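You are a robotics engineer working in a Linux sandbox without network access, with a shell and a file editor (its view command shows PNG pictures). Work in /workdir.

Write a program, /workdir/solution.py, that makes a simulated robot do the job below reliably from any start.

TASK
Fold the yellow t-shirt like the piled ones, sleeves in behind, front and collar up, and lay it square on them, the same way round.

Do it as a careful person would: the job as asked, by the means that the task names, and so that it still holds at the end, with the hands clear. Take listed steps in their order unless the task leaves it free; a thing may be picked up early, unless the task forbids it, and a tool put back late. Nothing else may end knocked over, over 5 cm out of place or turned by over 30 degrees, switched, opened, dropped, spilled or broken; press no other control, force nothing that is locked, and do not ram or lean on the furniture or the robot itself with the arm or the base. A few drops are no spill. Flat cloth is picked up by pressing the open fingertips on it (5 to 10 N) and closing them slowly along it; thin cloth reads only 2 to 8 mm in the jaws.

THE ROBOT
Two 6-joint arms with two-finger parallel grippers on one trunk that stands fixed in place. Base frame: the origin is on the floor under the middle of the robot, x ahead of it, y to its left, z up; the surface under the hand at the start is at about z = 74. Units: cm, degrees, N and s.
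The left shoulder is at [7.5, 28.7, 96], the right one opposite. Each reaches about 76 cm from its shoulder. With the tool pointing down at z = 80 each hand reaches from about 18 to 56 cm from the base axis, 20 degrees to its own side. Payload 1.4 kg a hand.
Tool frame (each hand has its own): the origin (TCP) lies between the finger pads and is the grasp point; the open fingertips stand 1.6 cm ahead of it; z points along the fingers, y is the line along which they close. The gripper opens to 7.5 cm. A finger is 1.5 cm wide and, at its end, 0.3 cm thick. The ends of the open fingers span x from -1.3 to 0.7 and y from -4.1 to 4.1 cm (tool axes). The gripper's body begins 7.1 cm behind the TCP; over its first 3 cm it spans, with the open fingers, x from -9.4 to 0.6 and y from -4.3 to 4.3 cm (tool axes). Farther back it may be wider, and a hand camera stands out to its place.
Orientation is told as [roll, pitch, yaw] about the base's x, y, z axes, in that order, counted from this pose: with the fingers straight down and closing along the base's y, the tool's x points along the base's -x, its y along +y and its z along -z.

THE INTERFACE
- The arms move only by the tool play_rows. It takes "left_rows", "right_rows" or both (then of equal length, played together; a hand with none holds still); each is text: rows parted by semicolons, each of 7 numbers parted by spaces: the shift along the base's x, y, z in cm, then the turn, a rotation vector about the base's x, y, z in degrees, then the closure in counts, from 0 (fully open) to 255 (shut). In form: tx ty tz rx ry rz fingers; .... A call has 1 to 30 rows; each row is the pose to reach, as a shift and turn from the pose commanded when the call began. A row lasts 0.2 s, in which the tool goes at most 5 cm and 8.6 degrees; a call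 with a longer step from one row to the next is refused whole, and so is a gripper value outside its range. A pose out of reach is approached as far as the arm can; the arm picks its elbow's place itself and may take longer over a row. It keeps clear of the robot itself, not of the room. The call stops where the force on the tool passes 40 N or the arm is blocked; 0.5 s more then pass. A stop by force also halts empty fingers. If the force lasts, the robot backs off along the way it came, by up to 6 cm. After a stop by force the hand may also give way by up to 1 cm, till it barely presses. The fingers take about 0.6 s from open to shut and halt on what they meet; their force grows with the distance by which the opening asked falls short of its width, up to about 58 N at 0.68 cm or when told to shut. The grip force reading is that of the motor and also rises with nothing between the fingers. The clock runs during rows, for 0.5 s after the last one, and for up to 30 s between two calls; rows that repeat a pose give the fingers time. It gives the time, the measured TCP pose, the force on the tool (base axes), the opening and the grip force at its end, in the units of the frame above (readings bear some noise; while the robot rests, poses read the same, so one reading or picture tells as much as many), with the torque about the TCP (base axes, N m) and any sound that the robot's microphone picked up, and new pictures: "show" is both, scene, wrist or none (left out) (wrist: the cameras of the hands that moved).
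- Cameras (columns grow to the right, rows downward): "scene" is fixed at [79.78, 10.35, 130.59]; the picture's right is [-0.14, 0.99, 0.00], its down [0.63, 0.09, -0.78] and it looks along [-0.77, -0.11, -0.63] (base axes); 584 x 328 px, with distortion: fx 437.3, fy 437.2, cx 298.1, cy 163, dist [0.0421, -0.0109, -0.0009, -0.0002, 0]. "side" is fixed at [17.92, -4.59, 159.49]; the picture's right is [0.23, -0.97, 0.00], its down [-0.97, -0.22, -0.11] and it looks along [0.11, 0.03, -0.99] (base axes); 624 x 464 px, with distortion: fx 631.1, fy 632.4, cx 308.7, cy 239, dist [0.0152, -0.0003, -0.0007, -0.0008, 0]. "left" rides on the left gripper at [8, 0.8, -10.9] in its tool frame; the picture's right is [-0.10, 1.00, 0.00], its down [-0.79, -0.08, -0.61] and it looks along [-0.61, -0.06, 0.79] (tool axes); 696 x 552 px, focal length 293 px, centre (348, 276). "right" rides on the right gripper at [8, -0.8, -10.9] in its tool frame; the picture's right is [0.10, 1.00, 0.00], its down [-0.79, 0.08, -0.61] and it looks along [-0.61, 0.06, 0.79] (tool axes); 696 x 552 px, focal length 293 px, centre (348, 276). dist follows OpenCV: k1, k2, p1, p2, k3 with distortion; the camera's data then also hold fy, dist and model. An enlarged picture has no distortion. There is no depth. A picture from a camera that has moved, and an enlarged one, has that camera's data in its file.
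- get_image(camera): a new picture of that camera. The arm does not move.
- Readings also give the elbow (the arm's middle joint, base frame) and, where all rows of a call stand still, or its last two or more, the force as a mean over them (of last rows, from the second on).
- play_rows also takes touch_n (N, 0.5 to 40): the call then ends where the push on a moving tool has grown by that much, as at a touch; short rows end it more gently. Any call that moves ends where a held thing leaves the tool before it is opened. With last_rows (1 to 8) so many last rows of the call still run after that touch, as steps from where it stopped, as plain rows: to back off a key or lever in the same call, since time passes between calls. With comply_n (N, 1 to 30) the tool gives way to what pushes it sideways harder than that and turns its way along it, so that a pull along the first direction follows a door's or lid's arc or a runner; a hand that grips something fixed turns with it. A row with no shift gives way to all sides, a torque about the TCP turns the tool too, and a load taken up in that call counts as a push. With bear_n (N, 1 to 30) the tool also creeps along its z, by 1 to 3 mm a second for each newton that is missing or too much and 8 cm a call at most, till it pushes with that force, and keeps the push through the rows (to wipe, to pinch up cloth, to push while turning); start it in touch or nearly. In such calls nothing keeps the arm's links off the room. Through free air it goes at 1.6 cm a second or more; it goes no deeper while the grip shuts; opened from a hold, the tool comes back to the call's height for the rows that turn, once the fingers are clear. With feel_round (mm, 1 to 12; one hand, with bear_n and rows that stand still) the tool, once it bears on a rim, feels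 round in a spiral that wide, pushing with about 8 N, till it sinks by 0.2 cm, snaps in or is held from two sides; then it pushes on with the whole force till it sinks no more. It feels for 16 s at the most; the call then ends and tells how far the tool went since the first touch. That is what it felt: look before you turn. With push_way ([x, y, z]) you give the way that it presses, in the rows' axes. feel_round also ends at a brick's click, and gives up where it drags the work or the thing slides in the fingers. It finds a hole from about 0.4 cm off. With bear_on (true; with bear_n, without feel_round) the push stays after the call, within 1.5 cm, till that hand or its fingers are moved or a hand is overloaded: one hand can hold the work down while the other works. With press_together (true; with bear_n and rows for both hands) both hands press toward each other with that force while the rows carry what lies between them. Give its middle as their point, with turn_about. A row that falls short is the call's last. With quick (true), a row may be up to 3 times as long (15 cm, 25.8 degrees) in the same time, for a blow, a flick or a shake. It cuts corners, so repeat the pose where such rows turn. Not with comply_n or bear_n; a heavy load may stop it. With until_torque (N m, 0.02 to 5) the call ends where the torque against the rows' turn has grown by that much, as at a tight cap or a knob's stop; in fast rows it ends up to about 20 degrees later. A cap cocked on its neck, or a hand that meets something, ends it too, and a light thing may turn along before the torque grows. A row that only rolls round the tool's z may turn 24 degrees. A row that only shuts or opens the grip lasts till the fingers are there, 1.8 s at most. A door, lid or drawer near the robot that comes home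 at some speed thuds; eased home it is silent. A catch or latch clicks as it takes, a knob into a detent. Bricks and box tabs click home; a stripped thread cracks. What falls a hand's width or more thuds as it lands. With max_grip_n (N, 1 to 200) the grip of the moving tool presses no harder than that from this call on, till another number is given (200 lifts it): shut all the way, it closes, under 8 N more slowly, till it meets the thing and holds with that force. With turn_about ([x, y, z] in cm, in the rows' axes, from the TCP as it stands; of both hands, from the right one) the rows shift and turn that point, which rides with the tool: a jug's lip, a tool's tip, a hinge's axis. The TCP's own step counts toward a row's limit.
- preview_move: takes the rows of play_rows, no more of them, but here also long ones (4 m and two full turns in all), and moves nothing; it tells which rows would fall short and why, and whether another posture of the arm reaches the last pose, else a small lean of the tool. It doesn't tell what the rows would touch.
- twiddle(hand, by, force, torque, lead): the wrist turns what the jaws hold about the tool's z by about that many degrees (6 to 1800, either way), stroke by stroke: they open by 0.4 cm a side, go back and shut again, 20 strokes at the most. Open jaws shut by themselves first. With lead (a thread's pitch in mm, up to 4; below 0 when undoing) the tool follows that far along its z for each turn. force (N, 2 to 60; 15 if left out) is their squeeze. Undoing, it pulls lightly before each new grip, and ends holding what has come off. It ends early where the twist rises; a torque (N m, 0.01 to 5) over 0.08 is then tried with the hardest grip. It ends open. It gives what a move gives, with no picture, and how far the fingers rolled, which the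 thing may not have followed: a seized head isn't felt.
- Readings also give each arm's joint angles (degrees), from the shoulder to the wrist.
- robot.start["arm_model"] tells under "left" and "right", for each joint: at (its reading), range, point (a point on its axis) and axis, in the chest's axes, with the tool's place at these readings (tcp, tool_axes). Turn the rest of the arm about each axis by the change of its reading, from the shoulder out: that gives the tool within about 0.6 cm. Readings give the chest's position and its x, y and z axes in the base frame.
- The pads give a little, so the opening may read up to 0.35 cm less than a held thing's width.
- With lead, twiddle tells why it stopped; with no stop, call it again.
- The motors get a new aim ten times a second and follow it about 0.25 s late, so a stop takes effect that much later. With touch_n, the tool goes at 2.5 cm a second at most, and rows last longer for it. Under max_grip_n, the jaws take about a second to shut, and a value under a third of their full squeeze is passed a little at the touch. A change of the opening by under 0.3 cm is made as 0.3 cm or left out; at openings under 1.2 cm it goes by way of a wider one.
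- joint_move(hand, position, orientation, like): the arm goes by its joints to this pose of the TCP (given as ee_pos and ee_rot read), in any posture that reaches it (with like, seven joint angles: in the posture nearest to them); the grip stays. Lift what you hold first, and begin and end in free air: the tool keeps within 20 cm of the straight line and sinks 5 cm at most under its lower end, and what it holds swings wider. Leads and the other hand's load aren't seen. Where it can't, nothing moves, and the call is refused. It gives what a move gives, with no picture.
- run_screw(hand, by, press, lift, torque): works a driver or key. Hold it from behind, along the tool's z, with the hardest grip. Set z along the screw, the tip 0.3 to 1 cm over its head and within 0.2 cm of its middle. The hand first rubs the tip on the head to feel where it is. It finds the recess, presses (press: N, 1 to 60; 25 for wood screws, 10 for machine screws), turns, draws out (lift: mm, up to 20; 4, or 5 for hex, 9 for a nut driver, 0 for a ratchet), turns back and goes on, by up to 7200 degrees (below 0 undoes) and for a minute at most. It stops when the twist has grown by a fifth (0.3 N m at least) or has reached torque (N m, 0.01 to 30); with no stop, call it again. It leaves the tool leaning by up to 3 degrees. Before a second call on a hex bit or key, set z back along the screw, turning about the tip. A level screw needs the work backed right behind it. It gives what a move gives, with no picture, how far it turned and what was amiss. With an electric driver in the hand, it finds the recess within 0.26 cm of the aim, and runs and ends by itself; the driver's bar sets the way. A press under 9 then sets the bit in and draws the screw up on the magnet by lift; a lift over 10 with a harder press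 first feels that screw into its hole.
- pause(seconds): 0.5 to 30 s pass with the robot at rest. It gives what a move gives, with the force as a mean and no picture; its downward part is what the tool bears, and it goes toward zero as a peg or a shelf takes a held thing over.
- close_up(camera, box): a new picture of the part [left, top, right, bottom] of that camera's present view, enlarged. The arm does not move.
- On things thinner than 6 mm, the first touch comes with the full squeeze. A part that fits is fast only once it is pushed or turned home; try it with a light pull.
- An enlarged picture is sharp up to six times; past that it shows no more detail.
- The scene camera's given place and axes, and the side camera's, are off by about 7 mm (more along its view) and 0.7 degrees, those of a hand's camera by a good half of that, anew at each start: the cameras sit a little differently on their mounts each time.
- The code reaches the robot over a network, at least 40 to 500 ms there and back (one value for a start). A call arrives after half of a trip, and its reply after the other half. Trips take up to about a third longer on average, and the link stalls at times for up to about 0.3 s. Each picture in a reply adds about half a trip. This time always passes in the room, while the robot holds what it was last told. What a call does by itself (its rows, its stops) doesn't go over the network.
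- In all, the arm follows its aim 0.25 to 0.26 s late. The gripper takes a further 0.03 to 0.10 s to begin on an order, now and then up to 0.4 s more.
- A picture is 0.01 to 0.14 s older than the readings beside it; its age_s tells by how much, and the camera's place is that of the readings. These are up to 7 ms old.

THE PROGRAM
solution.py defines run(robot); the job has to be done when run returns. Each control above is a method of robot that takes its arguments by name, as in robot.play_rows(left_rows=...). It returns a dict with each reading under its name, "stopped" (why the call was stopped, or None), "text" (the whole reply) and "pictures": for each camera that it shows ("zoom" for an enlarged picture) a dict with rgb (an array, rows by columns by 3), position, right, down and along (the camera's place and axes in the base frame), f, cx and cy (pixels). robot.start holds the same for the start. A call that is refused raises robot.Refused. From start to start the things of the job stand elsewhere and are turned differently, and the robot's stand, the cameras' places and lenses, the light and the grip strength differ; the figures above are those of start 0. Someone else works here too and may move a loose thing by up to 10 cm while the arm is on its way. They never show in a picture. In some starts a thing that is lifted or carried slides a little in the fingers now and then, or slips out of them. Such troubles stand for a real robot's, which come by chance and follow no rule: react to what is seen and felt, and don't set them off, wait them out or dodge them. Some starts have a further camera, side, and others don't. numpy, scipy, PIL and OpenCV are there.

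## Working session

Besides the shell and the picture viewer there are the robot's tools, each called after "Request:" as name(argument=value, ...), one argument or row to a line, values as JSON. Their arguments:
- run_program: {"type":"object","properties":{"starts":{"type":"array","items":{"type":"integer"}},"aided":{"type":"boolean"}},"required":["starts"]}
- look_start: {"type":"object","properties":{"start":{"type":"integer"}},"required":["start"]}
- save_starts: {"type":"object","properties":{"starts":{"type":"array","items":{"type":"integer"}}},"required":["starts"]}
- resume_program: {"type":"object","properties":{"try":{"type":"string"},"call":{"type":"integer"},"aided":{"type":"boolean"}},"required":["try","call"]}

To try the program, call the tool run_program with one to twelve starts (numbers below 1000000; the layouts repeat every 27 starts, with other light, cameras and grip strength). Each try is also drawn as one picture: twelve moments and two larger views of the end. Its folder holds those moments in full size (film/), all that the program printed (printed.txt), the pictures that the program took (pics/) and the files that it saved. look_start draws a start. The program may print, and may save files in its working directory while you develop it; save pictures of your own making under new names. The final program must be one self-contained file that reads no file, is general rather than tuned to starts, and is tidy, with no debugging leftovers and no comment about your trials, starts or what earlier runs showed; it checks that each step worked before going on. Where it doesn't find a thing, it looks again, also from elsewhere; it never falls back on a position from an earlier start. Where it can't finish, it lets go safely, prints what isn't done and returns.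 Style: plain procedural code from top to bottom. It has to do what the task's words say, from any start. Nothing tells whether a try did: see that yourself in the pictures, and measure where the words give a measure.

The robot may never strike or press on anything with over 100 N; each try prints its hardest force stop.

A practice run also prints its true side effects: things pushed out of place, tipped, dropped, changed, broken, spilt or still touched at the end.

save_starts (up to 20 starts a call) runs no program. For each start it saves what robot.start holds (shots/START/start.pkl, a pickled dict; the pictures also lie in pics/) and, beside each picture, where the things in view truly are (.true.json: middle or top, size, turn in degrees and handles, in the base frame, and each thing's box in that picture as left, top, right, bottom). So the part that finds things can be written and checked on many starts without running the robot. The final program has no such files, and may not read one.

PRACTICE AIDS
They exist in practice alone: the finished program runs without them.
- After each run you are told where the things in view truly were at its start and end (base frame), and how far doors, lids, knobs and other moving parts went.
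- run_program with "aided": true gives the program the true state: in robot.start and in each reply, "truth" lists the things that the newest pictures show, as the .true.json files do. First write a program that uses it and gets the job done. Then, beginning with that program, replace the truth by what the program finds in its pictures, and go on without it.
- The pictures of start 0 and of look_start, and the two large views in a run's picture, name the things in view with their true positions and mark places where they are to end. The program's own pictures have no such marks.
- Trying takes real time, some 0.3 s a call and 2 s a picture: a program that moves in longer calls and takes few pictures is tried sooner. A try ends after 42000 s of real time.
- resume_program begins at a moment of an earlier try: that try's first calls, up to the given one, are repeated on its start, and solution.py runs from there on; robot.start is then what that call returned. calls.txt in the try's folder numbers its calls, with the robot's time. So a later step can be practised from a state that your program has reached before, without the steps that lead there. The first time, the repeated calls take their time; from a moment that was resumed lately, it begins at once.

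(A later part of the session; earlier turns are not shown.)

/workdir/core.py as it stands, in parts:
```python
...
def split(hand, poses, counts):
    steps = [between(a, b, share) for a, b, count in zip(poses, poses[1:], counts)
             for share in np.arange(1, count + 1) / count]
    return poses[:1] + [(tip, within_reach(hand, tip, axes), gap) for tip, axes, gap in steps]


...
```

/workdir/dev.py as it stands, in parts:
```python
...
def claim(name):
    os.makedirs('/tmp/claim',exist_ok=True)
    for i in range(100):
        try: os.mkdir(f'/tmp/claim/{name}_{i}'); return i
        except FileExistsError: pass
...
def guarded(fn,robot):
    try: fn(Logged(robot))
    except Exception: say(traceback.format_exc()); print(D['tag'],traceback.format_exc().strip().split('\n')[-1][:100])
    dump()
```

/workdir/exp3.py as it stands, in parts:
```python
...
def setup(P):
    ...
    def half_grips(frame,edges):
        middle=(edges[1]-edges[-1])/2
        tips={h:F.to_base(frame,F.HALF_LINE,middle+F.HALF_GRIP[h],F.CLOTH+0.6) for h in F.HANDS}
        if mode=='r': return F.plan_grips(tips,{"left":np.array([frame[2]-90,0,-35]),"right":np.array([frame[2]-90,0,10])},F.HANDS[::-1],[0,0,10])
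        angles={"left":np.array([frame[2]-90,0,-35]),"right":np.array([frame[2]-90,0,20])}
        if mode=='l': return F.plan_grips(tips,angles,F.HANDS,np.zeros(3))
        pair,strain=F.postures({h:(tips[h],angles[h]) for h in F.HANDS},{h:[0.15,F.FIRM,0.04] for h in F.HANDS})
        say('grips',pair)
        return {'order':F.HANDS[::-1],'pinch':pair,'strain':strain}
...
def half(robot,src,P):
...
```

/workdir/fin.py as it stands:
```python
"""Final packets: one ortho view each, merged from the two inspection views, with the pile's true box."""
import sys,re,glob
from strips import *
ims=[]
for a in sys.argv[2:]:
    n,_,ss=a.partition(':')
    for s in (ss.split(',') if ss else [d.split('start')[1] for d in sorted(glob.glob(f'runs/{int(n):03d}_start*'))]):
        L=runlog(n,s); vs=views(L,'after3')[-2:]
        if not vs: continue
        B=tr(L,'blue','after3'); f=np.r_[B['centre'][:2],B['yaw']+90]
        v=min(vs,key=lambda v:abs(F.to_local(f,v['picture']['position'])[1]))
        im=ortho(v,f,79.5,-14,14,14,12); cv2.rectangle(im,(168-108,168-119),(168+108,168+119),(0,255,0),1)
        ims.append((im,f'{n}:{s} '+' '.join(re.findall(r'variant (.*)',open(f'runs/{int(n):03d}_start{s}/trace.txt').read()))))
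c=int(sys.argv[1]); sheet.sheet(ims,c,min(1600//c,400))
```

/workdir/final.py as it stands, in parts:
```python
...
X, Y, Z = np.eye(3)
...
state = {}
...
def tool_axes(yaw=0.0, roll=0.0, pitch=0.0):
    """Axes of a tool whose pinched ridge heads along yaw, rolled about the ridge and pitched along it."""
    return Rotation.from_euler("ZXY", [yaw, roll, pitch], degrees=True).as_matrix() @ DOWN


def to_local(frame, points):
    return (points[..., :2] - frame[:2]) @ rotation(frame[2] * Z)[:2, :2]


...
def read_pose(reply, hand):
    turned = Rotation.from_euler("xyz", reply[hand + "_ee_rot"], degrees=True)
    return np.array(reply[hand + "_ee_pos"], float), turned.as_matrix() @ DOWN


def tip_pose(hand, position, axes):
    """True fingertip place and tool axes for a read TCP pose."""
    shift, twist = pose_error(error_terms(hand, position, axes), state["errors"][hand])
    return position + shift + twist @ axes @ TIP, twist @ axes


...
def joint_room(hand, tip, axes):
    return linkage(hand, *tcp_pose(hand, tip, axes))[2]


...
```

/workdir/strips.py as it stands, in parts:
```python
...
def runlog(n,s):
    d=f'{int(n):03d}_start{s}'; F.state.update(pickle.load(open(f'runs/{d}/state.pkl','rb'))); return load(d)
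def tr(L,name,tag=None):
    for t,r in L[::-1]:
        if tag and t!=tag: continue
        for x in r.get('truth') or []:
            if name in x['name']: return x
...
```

View /workdir/v.png

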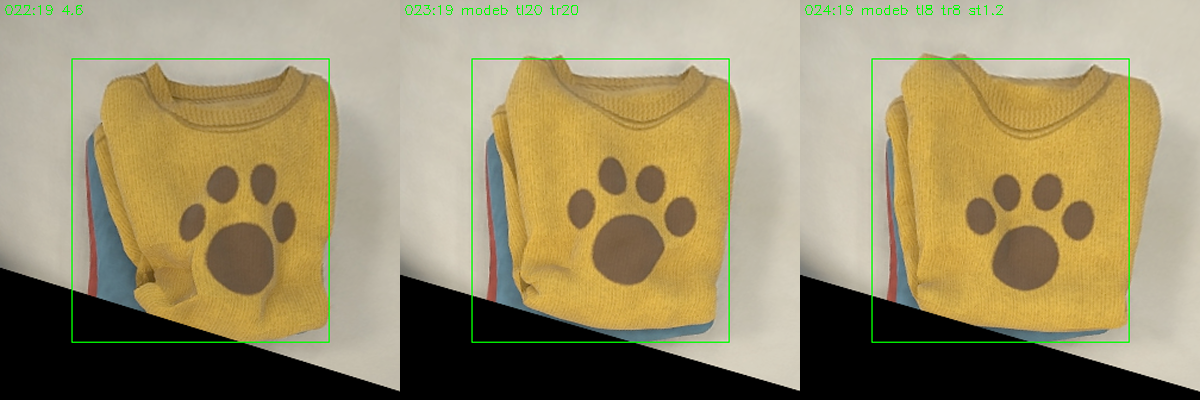

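View /workdir/v2.png

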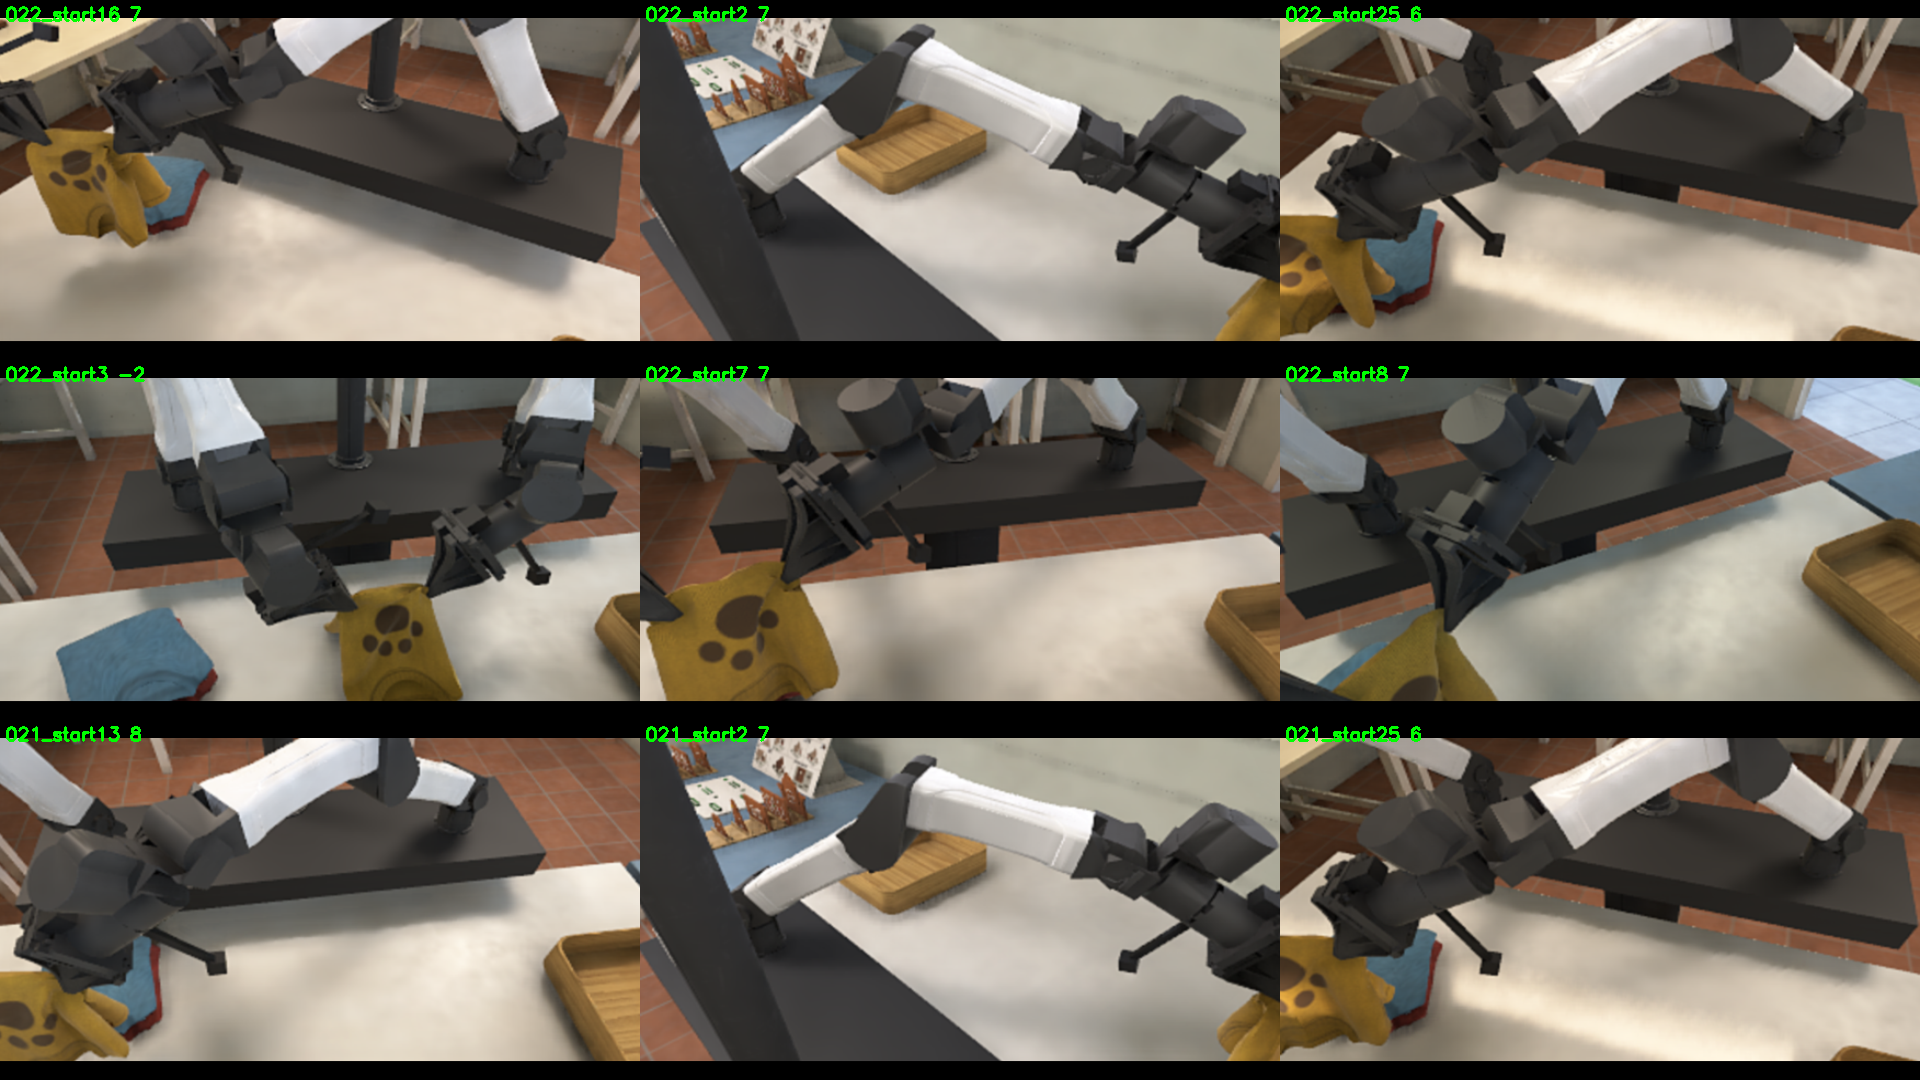

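```bash
cd /workdir && cat > off.py <<'E'
import sys,re,glob
from strips import *
np.set_printoptions(precision=1,suppress=True,linewidth=220,formatter={'float':lambda x:f'{x:5.1f}'})
def ang(r,h): return F.Rotation.from_matrix(F.tip_pose(h,*F.read_pose(r,h))[1]@F.DOWN).as_euler('ZXY',degrees=True)
for a in sys.argv[1:]:
    n,_,ss=a.partition(':')
    for s in (ss.split(',') if ss else [d.split('start')[1] for d in sorted(glob.glob(f'runs/{int(n):03d}_start*'))]):
        L=runlog(n,s); B=tr(L,'blue','after3')
        if not B: continue
        f=np.r_[B['centre'][:2],B['yaw']+90]; Y=tr(L,'yellow','after3')
        i=[k for k,(t,r) in enumerate(L) if t=='open3'][0]-1; j=[k for k,(t,r) in enumerate(L) if t=='over3'][0]
        P=[r for t,r in L if t=='pinch3'][-1]
        tp=lambda k:np.ravel([F.to_local(f,F.tip_pose(h,*F.read_pose(L[k][1],h))[0]) for h in F.HANDS])
        print(f'{n}:{s:>3} pile{f} est{F.to_local(f,F.state["pile"])} {F.state["pile"][2]-f[2]:4.1f} hang{tp(j)[1::2]} end{tp(i)} mid{F.to_local(f,np.array(Y["centre"]))} neck{F.to_local(f,np.array(Y["neck"]))} dpitch{np.array([ang(L[j][1],h)[2]-ang(P,h)[2] for h in F.HANDS])}')
E
python off.py 018 021 022 023 024
```

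```text
018: 12 pile[ 40.1 -35.5  28.0] est[ -0.1   0.6]  0.4 hang[  5.8  -2.9] end[ -7.3   5.3  -7.5  -3.2] mid[ -0.6   0.6] neck[  8.9  -0.2] dpitch[-26.6  -7.7]
018: 19 pile[ 32.9 -33.1  38.0] est[ -0.4  -0.1]  1.4 hang[  5.3  -3.5] end[ -7.2   3.3  -7.1  -4.6] mid[ -0.9  -1.0] neck[  8.1  -2.9] dpitch[-26.4 -11.4]
018:  2 pile[ 30.3 -39.5  26.0] est[ -0.8   0.9] -1.1 hang[  5.6  -2.9] end[ -7.5   4.7  -7.5  -2.9] mid[ -0.8  -0.1] neck[  9.2  -0.9] dpitch[-26.9 -12.8]
018: 20 pile[ 33.3 -26.6 -33.0] est[ -0.3  -0.2]  1.8 hang[  4.9  -3.7] end[ -7.3   4.3  -6.5  -3.6] mid[ -0.9   0.5] neck[ 10.0  -0.2] dpitch[-42.0  22.6]
018: 22 pile[ 36.9 -35.7  15.0] est[ -0.9   0.6] -0.8 hang[  5.5  -3.4] end[ -8.0   5.4  -8.3  -3.3] mid[ -0.8   0.7] neck[  8.9  -1.2] dpitch[-26.4   4.6]
018: 25 pile[ 43.2 -31.4  18.0] est[  0.6   0.1]  0.1 hang[  5.3  -3.3] end[ -7.1   4.9  -6.9  -3.8] mid[ -1.0   1.2] neck[  9.2   0.2] dpitch[-30.7  10.2]
018:  3 pile[ 35.6 -38.7  30.0] est[  0.2  -0.1]  0.9 hang[  5.2  -3.6] end[ -6.8   4.0  -6.9  -4.4] mid[ -0.4  -0.8] neck[ 10.2  -1.3] dpitch[-26.4 -13.8]
018:  5 pile[ 38.3 -31.8   4.0] est[ -0.0  -0.3]  0.5 hang[  5.0  -3.8] end[ -7.6   4.4  -7.3  -4.0] mid[ -1.1  -0.0] neck[  9.0  -2.1] dpitch[-33.1   5.3]
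018:  8 pile[ 33.4 -36.5  30.0] est[ -0.6   0.1]  0.8 hang[  5.3  -3.3] end[ -7.5   3.9  -7.6  -3.8] mid[ -0.5  -0.4] neck[ 10.0  -0.6] dpitch[-26.7 -14.0]
021: 10 pile[ 35.8 -36.0  11.0] est[ -0.8  -0.2]  0.5 hang[  4.8  -5.0] end[ -8.4   4.2  -8.1  -5.2] mid[ -0.5  -0.1] neck[  8.0  -1.4] dpitch[-22.1  -1.0]
021: 12 pile[ 40.1 -35.4  29.0] est[ -0.0   0.7] -0.3 hang[  5.4  -3.8] end[ -6.8   5.1  -7.3  -3.5] mid[ -0.3   0.2] neck[  9.2  -0.3] dpitch[-16.8 -11.4]
021: 13 pile[ 28.7 -32.8   5.0] est[ -0.3  -0.2]  0.8 hang[  4.3  -4.7] end[ -6.3   3.5  -6.8  -4.7] mid[  0.1  -0.8] neck[ 10.4  -1.9] dpitch[-14.2  -6.8]
021: 15 pile[ 36.7 -36.7  23.0] est[ -0.2   0.3]  0.5 hang[  4.9  -4.1] end[ -7.1   4.0  -7.4  -4.1] mid[ -1.1   0.2] neck[  9.1   0.4] dpitch[-19.8  -3.7]
021: 16 pile[ 31.2 -30.3  21.0] est[ -0.2   0.1]  0.9 hang[  4.9  -4.2] end[ -6.9   3.5  -7.2  -4.6] mid[ -1.1   0.2] neck[  8.8  -0.3] dpitch[-12.8  -6.3]
021: 19 pile[ 32.9 -33.1  38.0] est[ -0.3  -0.2]  1.3 hang[  4.5  -4.5] end[ -6.2   3.2  -6.7  -5.1] mid[ -0.1  -1.2] neck[  9.5  -2.7] dpitch[-13.2 -10.7]
021:  2 pile[ 32.3 -39.5  26.0] est[ -0.7   0.7] -1.2 hang[  4.9  -3.9] end[ -6.5   4.2  -7.3  -3.3] mid[ -0.0   0.4] neck[ 10.3   0.1] dpitch[-19.7  -6.7]
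021: 20 pile[ 33.5 -26.7 -31.0] est[ -0.4  -0.3]  0.2 hang[  4.2  -4.7] end[ -7.0   4.3  -7.3  -4.7] mid[ -1.4   0.7] neck[  8.8   1.7] dpitch[-25.0   4.6]
021: 25 pile[ 43.2 -31.7  22.0] est[  0.6   0.2] -0.5 hang[  5.1  -4.3] end[ -6.7   4.4  -6.9  -4.2] mid[ -1.0   0.7] neck[  8.5  -0.3] dpitch[-23.3  -1.1]
021:  3 pile[ 35.0 -37.2  27.0] est[  0.2  -0.1]  0.9 hang[  4.8  -4.7] end[ -6.1   3.8  -6.8  -4.9] mid[ -0.7  -1.0] neck[ 10.4  -0.7] dpitch[-14.0 -10.6]
021:  7 pile[ 38.1 -36.4  28.0] est[  0.6   0.0]  1.0 hang[  4.8  -4.0] end[ -6.5   4.4  -6.7  -4.2] mid[ -1.0   0.3] neck[  8.7   0.1] dpitch[-17.9 -10.5]
021:  8 pile[ 33.8 -36.6  33.0] est[ -0.5   0.1]  0.9 hang[  5.0  -4.1] end[ -6.5   3.6  -7.2  -4.3] mid[  0.3  -0.3] neck[  9.9   0.1] dpitch[-19.7 -12.6]
022:  1 pile[ 33.4 -41.2  25.0] est[ -0.2   0.1] -0.4 hang[  4.8  -4.3] end[ -6.0   4.4  -6.5  -3.6] mid[  0.4   0.4] neck[ 10.0   0.3] dpitch[-25.1 -14.2]
022: 15 pile[ 36.7 -37.7  25.0] est[ -0.1   0.3]  0.6 hang[  5.9  -3.9] end[ -6.9   4.8  -7.4  -4.1] mid[ -1.1  -0.0] neck[  9.5  -0.9] dpitch[-24.8  -3.8]
022: 16 pile[ 31.2 -30.3  21.0] est[ -0.2   0.3]  0.5 hang[  5.2  -3.9] end[ -7.0   3.9  -7.0  -4.3] mid[ -0.8  -0.0] neck[  9.7   0.8] dpitch[-25.2  -3.2]
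022: 19 pile[ 32.9 -33.1  38.0] est[ -0.3  -0.1]  1.1 hang[  4.7  -4.5] end[ -6.3   3.3  -6.7  -5.0] mid[ -0.6  -1.2] neck[  9.0  -1.5] dpitch[-24.7  -7.3]
022:  2 pile[ 32.3 -39.5  25.0] est[ -0.7   0.8] -0.6 hang[  5.3  -3.7] end[ -6.8   4.2  -7.3  -3.3] mid[  0.3  -0.6] neck[  9.5  -0.6] dpitch[-24.4  -6.0]
022: 22 pile[ 36.9 -35.7  15.0] est[ -0.9   0.5] -0.7 hang[  6.0  -4.1] end[ -8.0   5.7  -8.5  -3.9] mid[ -0.8   0.3] neck[  8.8  -0.4] dpitch[-24.8  -1.3]
022: 25 pile[ 43.1 -31.4  23.0] est[  0.6   0.3] -0.2 hang[  4.9  -4.0] end[ -6.8   4.3  -7.0  -4.1] mid[ -1.4  -0.2] neck[  8.1  -0.4] dpitch[-24.3  -3.0]
022:  3 pile[ 35.4 -38.1  27.0] est[  0.3  -0.2]  1.1 hang[  5.8  -4.6] end[ -6.1   4.7  -6.7  -4.8] mid[  0.2   0.7] neck[ 10.4  -0.5] dpitch[-24.6  -5.5]
022:  5 pile[ 38.4 -31.8   4.0] est[ -0.1  -0.3]  0.4 hang[  5.4  -4.6] end[ -7.7   4.5  -7.6  -4.5] mid[ -1.5   0.4] neck[  9.0   1.2] dpitch[-28.9   0.7]
022:  7 pile[ 38.4 -36.4  26.0] est[  0.5   0.1]  0.3 hang[  4.8  -4.3] end[ -6.7   4.5  -6.9  -3.9] mid[ -1.3   0.8] neck[  8.4   0.9] dpitch[-24.8  -6.1]
022:  8 pile[ 34.2 -37.3  34.0] est[ -0.5   0.2]  0.6 hang[  6.1  -4.1] end[ -6.8   5.0  -7.3  -4.4] mid[  0.0  -0.1] neck[ 10.4  -2.1] dpitch[-26.2 -11.4]
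023: 19 pile[ 32.9 -33.1  38.0] est[ -0.3  -0.1]  1.1 hang[  4.8  -4.3] end[ -6.1   3.3  -6.7  -5.2] mid[  0.3  -0.9] neck[  9.9  -1.8] dpitch[-17.3   1.0]
024: 19 pile[ 32.9 -33.1  38.0] est[ -0.3  -0.1]  1.1 hang[  5.2  -5.0] end[ -6.3   4.1  -6.6  -5.8] mid[  0.3  -1.0] neck[  9.5  -1.7] dpitch[ -5.6  -8.0]
```

```bash
cd /workdir && for d in 022_start19 022_start8 022_start5 023_start19; do grep "^grips\|^lay" runs/$d/trace.txt | tail -7 | cut -c1-200; done; python - <<'E'
import final as F, numpy as np
np.set_printoptions(precision=0,suppress=True,linewidth=200)
F.state['errors']={h:np.zeros(18) for h in F.HANDS}
for z,tip in ((97,(44.5,-30)),(90,(39,-34)),(80,(30,-41))):
  for roll in (-20,0,20):
    print(z,roll,*[F.joint_room('right',np.r_[tip,z],F.tool_axes(-55,roll,p)) for p in (0,15,30,45)])
E
```

```text
grips ('right', 'left') {'right': array([-78.,   0.,  10.]), 'left': array([-78.,   0., -42.])} [-78.   0.  28.] 0.4
lay r [ 44.19 -29.73  96.94] [-59.  26.  20.] l [ 38.45 -22.67  96.94] [-51.  -0. -69.]
lay r [ 39.47 -33.61  91.45] [-56.  19.  22.] l [ 33.73 -26.55  91.45] [-51.   4. -69.]
lay r [ 36.78 -35.84  88.3 ] [-54.  16.  24.] l [ 31.04 -28.78  88.3 ] [-51.   8. -69.]
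lay r [ 34.08 -38.41  84.7 ] [-51.  14.  22.] l [ 28.34 -31.35  84.7 ] [-61.  16. -65.]
lay r [ 32.4  -39.9   82.45] [-50.  22.  21.] l [ 26.66 -32.84  82.45] [-69.   4. -43.]
lay r [ 30.74 -41.57  80.2 ] [-51.  21.  16.] l [ 25.   -34.51  80.2 ] [-76.   4. -49.]
grips ('right', 'left') {'right': array([-88.,  -0.,  14.]), 'left': array([-96.,  -0., -37.])} [-93.  -6.  31.] 1.2
lay r [ 45.39 -34.63  96.94] [-59.  30.  18.] l [ 39.72 -26.39  96.94] [-55.  -0. -64.]
lay r [ 40.37 -38.11  91.45] [-56.  23.  20.] l [ 34.69 -29.88  91.45] [-55.   4. -64.]
lay r [ 37.49 -40.12  88.3 ] [-53.  20.  22.] l [ 31.82 -31.88  88.3 ] [-55.   8. -64.]
lay r [ 34.49 -42.45  84.7 ] [-48.  16.  23.] l [ 28.81 -34.21  84.7 ] [-62.   6. -55.]
lay r [ 32.71 -43.88  82.45] [-48.  22.  17.] l [ 27.04 -35.65  82.45] [-69.   5. -49.]
lay r [ 30.89 -45.3   80.2 ] [-48.  21.  11.] l [ 25.21 -37.07  80.2 ] [-76.   4. -50.]
grips ('right', 'left') {'right': array([-82.,  -0.,  15.]), 'left': array([-99.,   0., -38.])} [-91. -39.  26.] 2.4
lay r [ 49.68 -35.57  96.94] [-77.  29.  27.] l [ 48.92 -25.6   96.94] [-84.   4. -68.]
lay r [ 43.69 -36.14  91.45] [-74.  20.  29.] l [ 42.93 -26.17  91.45] [-86.   4. -65.]
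lay r [ 40.22 -36.44  88.3 ] [-72.  17.  31.] l [ 39.46 -26.47  88.3 ] [-86.   8. -65.]
lay r [ 36.26 -36.79  84.7 ] [-69.  14.  27.] l [ 35.5  -26.82  84.7 ] [-86.  14. -54.]
lay r [ 33.77 -36.98  82.45] [-69.  20.  21.] l [ 33.   -27.01  82.45] [-86.  20. -46.]
lay r [ 31.27 -37.18  80.2 ] [-68.  20.  19.] l [ 30.51 -27.2   80.2 ] [-86.  20. -41.]
grips {'left': (array([41.89,  3.26, 74.85]), array([-77.56,   0.  , -42.13])), 'right': (array([43.83, -5.53, 74.85]), array([-77.56,  -0.  ,  28.23]))}
lay l [ 38.51 -22.65  96.94] [-51.  -0. -62.] r [ 44.19 -29.63  96.94] [-66.  32.  32.]
lay l [ 33.78 -26.51  91.45] [-51.   4. -62.] r [ 39.46 -33.49  91.45] [-63.  27.  32.]
lay l [ 31.06 -28.72  88.3 ] [-51.   8. -62.] r [ 36.74 -35.71  88.3 ] [-61.  24.  32.]
lay l [ 28.2  -31.32  84.7 ] [-57.   2. -45.] r [ 33.88 -38.3   84.7 ] [-54.  20.  30.]
lay l [ 26.7  -32.87  82.45] [-69.   3. -43.] r [ 32.37 -39.85  82.45] [-52.  21.  31.]
lay l [ 25.04 -34.56  80.2 ] [-76.   2. -45.] r [ 30.72 -41.54  80.2 ] [-51.  20.  26.]
97 -20 [-43.  77.  61.  -6.] [-47.  87.  65. -19.] [-53.  79.  69. -28.] [-59.  71.  75. -33.]
97 0 [-7. 88. 68. 25.] [-23.  77.  73.   9.] [-45.  68.  80.  -6.] [-53.  61.  88. -18.]
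97 20 [17. 74. 72. 61.] [ 1. 63. 81. 39.] [-18.  55.  90.  17.] [-48.  50. 101.  -2.]
90 -20 [-6. 75. 67. 42.] [-18.  85.  70.  25.] [-32.  83.  74.  11.] [-50.  75.  79.   1.]
90 0 [14. 88. 75. 73.] [ 1. 79. 80. 51.] [-14.  71.  87.  31.] [-30.  65.  93.  15.]
90 20 [ 32.  72.  81. 104.] [16. 63. 90. 77.] [-1. 58. 99. 51.] [-21.  54. 109.  27.]
80 -20 [ 27.  72.  80. 105.] [13. 79. 83. 79.] [-1. 86. 85. 56.] [-15.  85.  88.  35.]
80 0 [ 40.  88.  92. 131.] [ 25.  82.  96. 100.] [  9.  78. 100.  71.] [ -7.  75. 104.  45.]
80 20 [ 50.  69. 102. 149.] [ 32.  66. 109. 113.] [ 14.  64. 116.  80.] [ -4.  64. 114.  51.]
```

```bash
cd /workdir && sed -i 's/"right":np.array(\[frame\[2\]-90,0,10\])},F.HANDS\[::-1\],\[0,0,10\])/"right":np.array([frame[2]-90,0,P.get("pr",10)])},F.HANDS[::-1],[0,0,20-P.get("pr",10)])/' exp3.py && grep -n '"pr"' exp3.py | cut -c1-60; cat > solution.py <<'E'
import sys; sys.path.insert(0,'/workdir')
from exp3 import *
V=[dict(mode='b',tl=22,tr=20,st=1.4),dict(mode='r',pr=3,tl=15,tr=20,st=1.4)]
def main(robot): half(robot,'022_start19',V[claim('q')])
def run(robot): guarded(main,robot)
E
```

```text
26:        if mode=='r': return F.plan_grips(tips,{"left":np
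```

Request:
resume_program(
  try="022_start19",
  call=65,
  aided=true,
)

```text
start 19: the program ran to its end; ended at 174 s after 24 calls; force stops 0; side effects: none; picture: runs/025_start19/film.png
truly, at the start (base frame, cm): yellow t-shirt middle [41.2, 10.0, 74.2], its own corners (two of the hem, then the upper outer ends) [[18.0, 20.5, 74.2], [24.2, -8.9, 74.2], [55.8, -10.4, 74.3], [46.3, 34.6, 74.3]], the middle of its top edge [58.8, 13.7, 74.2], 100% lying open; folded blue t-shirt middle [32.9, -33.1, 77.0], turned -52.0 degrees; washing basket middle [46.8, 49.8, 77.5], turned -90.0 degrees; folded red t-shirt middle [32.8, -32.9, 75.0], turned -55.0 degrees
truly, at the end (base frame, cm): yellow t-shirt middle [33.5, -33.8, 79.5], its own corners (two of the hem, then the upper outer ends) [[37.1, -25.4, 79.5], [40.9, -30.5, 78.8], [36.6, -30.7, 78.6], [39.8, -36.2, 80.2]], the middle of its top edge [41.5, -28.5, 78.2], 26% lying open; folded blue t-shirt middle [32.9, -33.1, 77.0], turned -52.0 degrees; folded red t-shirt middle [32.8, -32.9, 75.0], turned -55.0 degrees; washing basket middle [46.8, 49.8, 77.5], turned -90.0 degrees
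{'mode': 'b', 'tl': 22, 'tr': 20, 'st': 1.4} The folded t-shirt measures 20.1 by 17.6 cm; its edges are up to 1.8 cm off the pile's.
```

Request:
resume_program(
  try="022_start19",
  call=65,
  aided=true,
)

```text
start 19: the program ran to its end; ended at 181 s after 27 calls; force stops 0; side effects: none; picture: runs/026_start19/film.png
truly, at the start (base frame, cm): yellow t-shirt middle [41.2, 10.0, 74.2], its own corners (two of the hem, then the upper outer ends) [[18.0, 20.5, 74.2], [24.2, -8.9, 74.2], [55.8, -10.4, 74.3], [46.3, 34.6, 74.3]], the middle of its top edge [58.8, 13.7, 74.2], 100% lying open; folded blue t-shirt middle [32.9, -33.1, 77.0], turned -52.0 degrees; washing basket middle [46.8, 49.8, 77.5], turned -90.0 degrees; folded red t-shirt middle [32.8, -32.9, 75.0], turned -55.0 degrees
truly, at the end (base frame, cm): yellow t-shirt middle [33.9, -34.3, 79.6], its own corners (two of the hem, then the upper outer ends) [[33.8, -20.5, 78.6], [42.1, -31.8, 79.0], [35.6, -31.2, 78.5], [40.1, -37.2, 80.2]], the middle of its top edge [43.3, -30.6, 78.1], 27% lying open; folded blue t-shirt middle [32.9, -33.1, 77.0], turned -52.0 degrees; folded red t-shirt middle [32.8, -32.9, 75.0], turned -55.0 degrees; washing basket middle [46.8, 49.8, 77.5], turned -90.0 degrees
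{'mode': 'r', 'pr': 3, 'tl': 15, 'tr': 20, 'st': 1.4} The folded t-shirt measures 20.3 by 20.5 cm; its edges are up to 2.5 cm off the pile's.
```

```bash
cd /workdir; python fin.py 3 022:19 023 024 025 026; python wid.py 025 026; python off.py 025 026
```

```text
025: 19 modeb tl22 tr20 st1.4 strip [  nan  14.4  15.5] margin [  3.6   3.5] final L [  6.1   nan   nan   7.3] R [  8.9   9.3   9.6  10.1] W [ 14.9   nan   nan  17.4] th 0.66 0.7
026: 19 moder pr3 tl15 tr20 st1.4 strip [  nan  14.4  15.5] margin [  3.6   2.4] final L [  5.0   nan   nan   9.4] R [  9.2   9.7  10.7  10.9] W [ 14.2   nan   nan  20.3] th 0.42 0.66
025: 19 pile[ 32.9 -33.1  38.0] est[ -0.3  -0.1]  1.1 hang[  5.4  -4.8] end[ -6.3   4.1  -6.7  -5.9] mid[  0.0  -0.9] neck[  9.6  -1.7] dpitch[-19.8   0.5]
026: 19 pile[ 32.9 -33.1  38.0] est[ -0.3  -0.1]  1.1 hang[  5.3  -5.1] end[ -6.4   4.3  -6.7  -6.1] mid[  0.0  -1.6] neck[  9.7  -4.4] dpitch[-12.9 -12.8]
```

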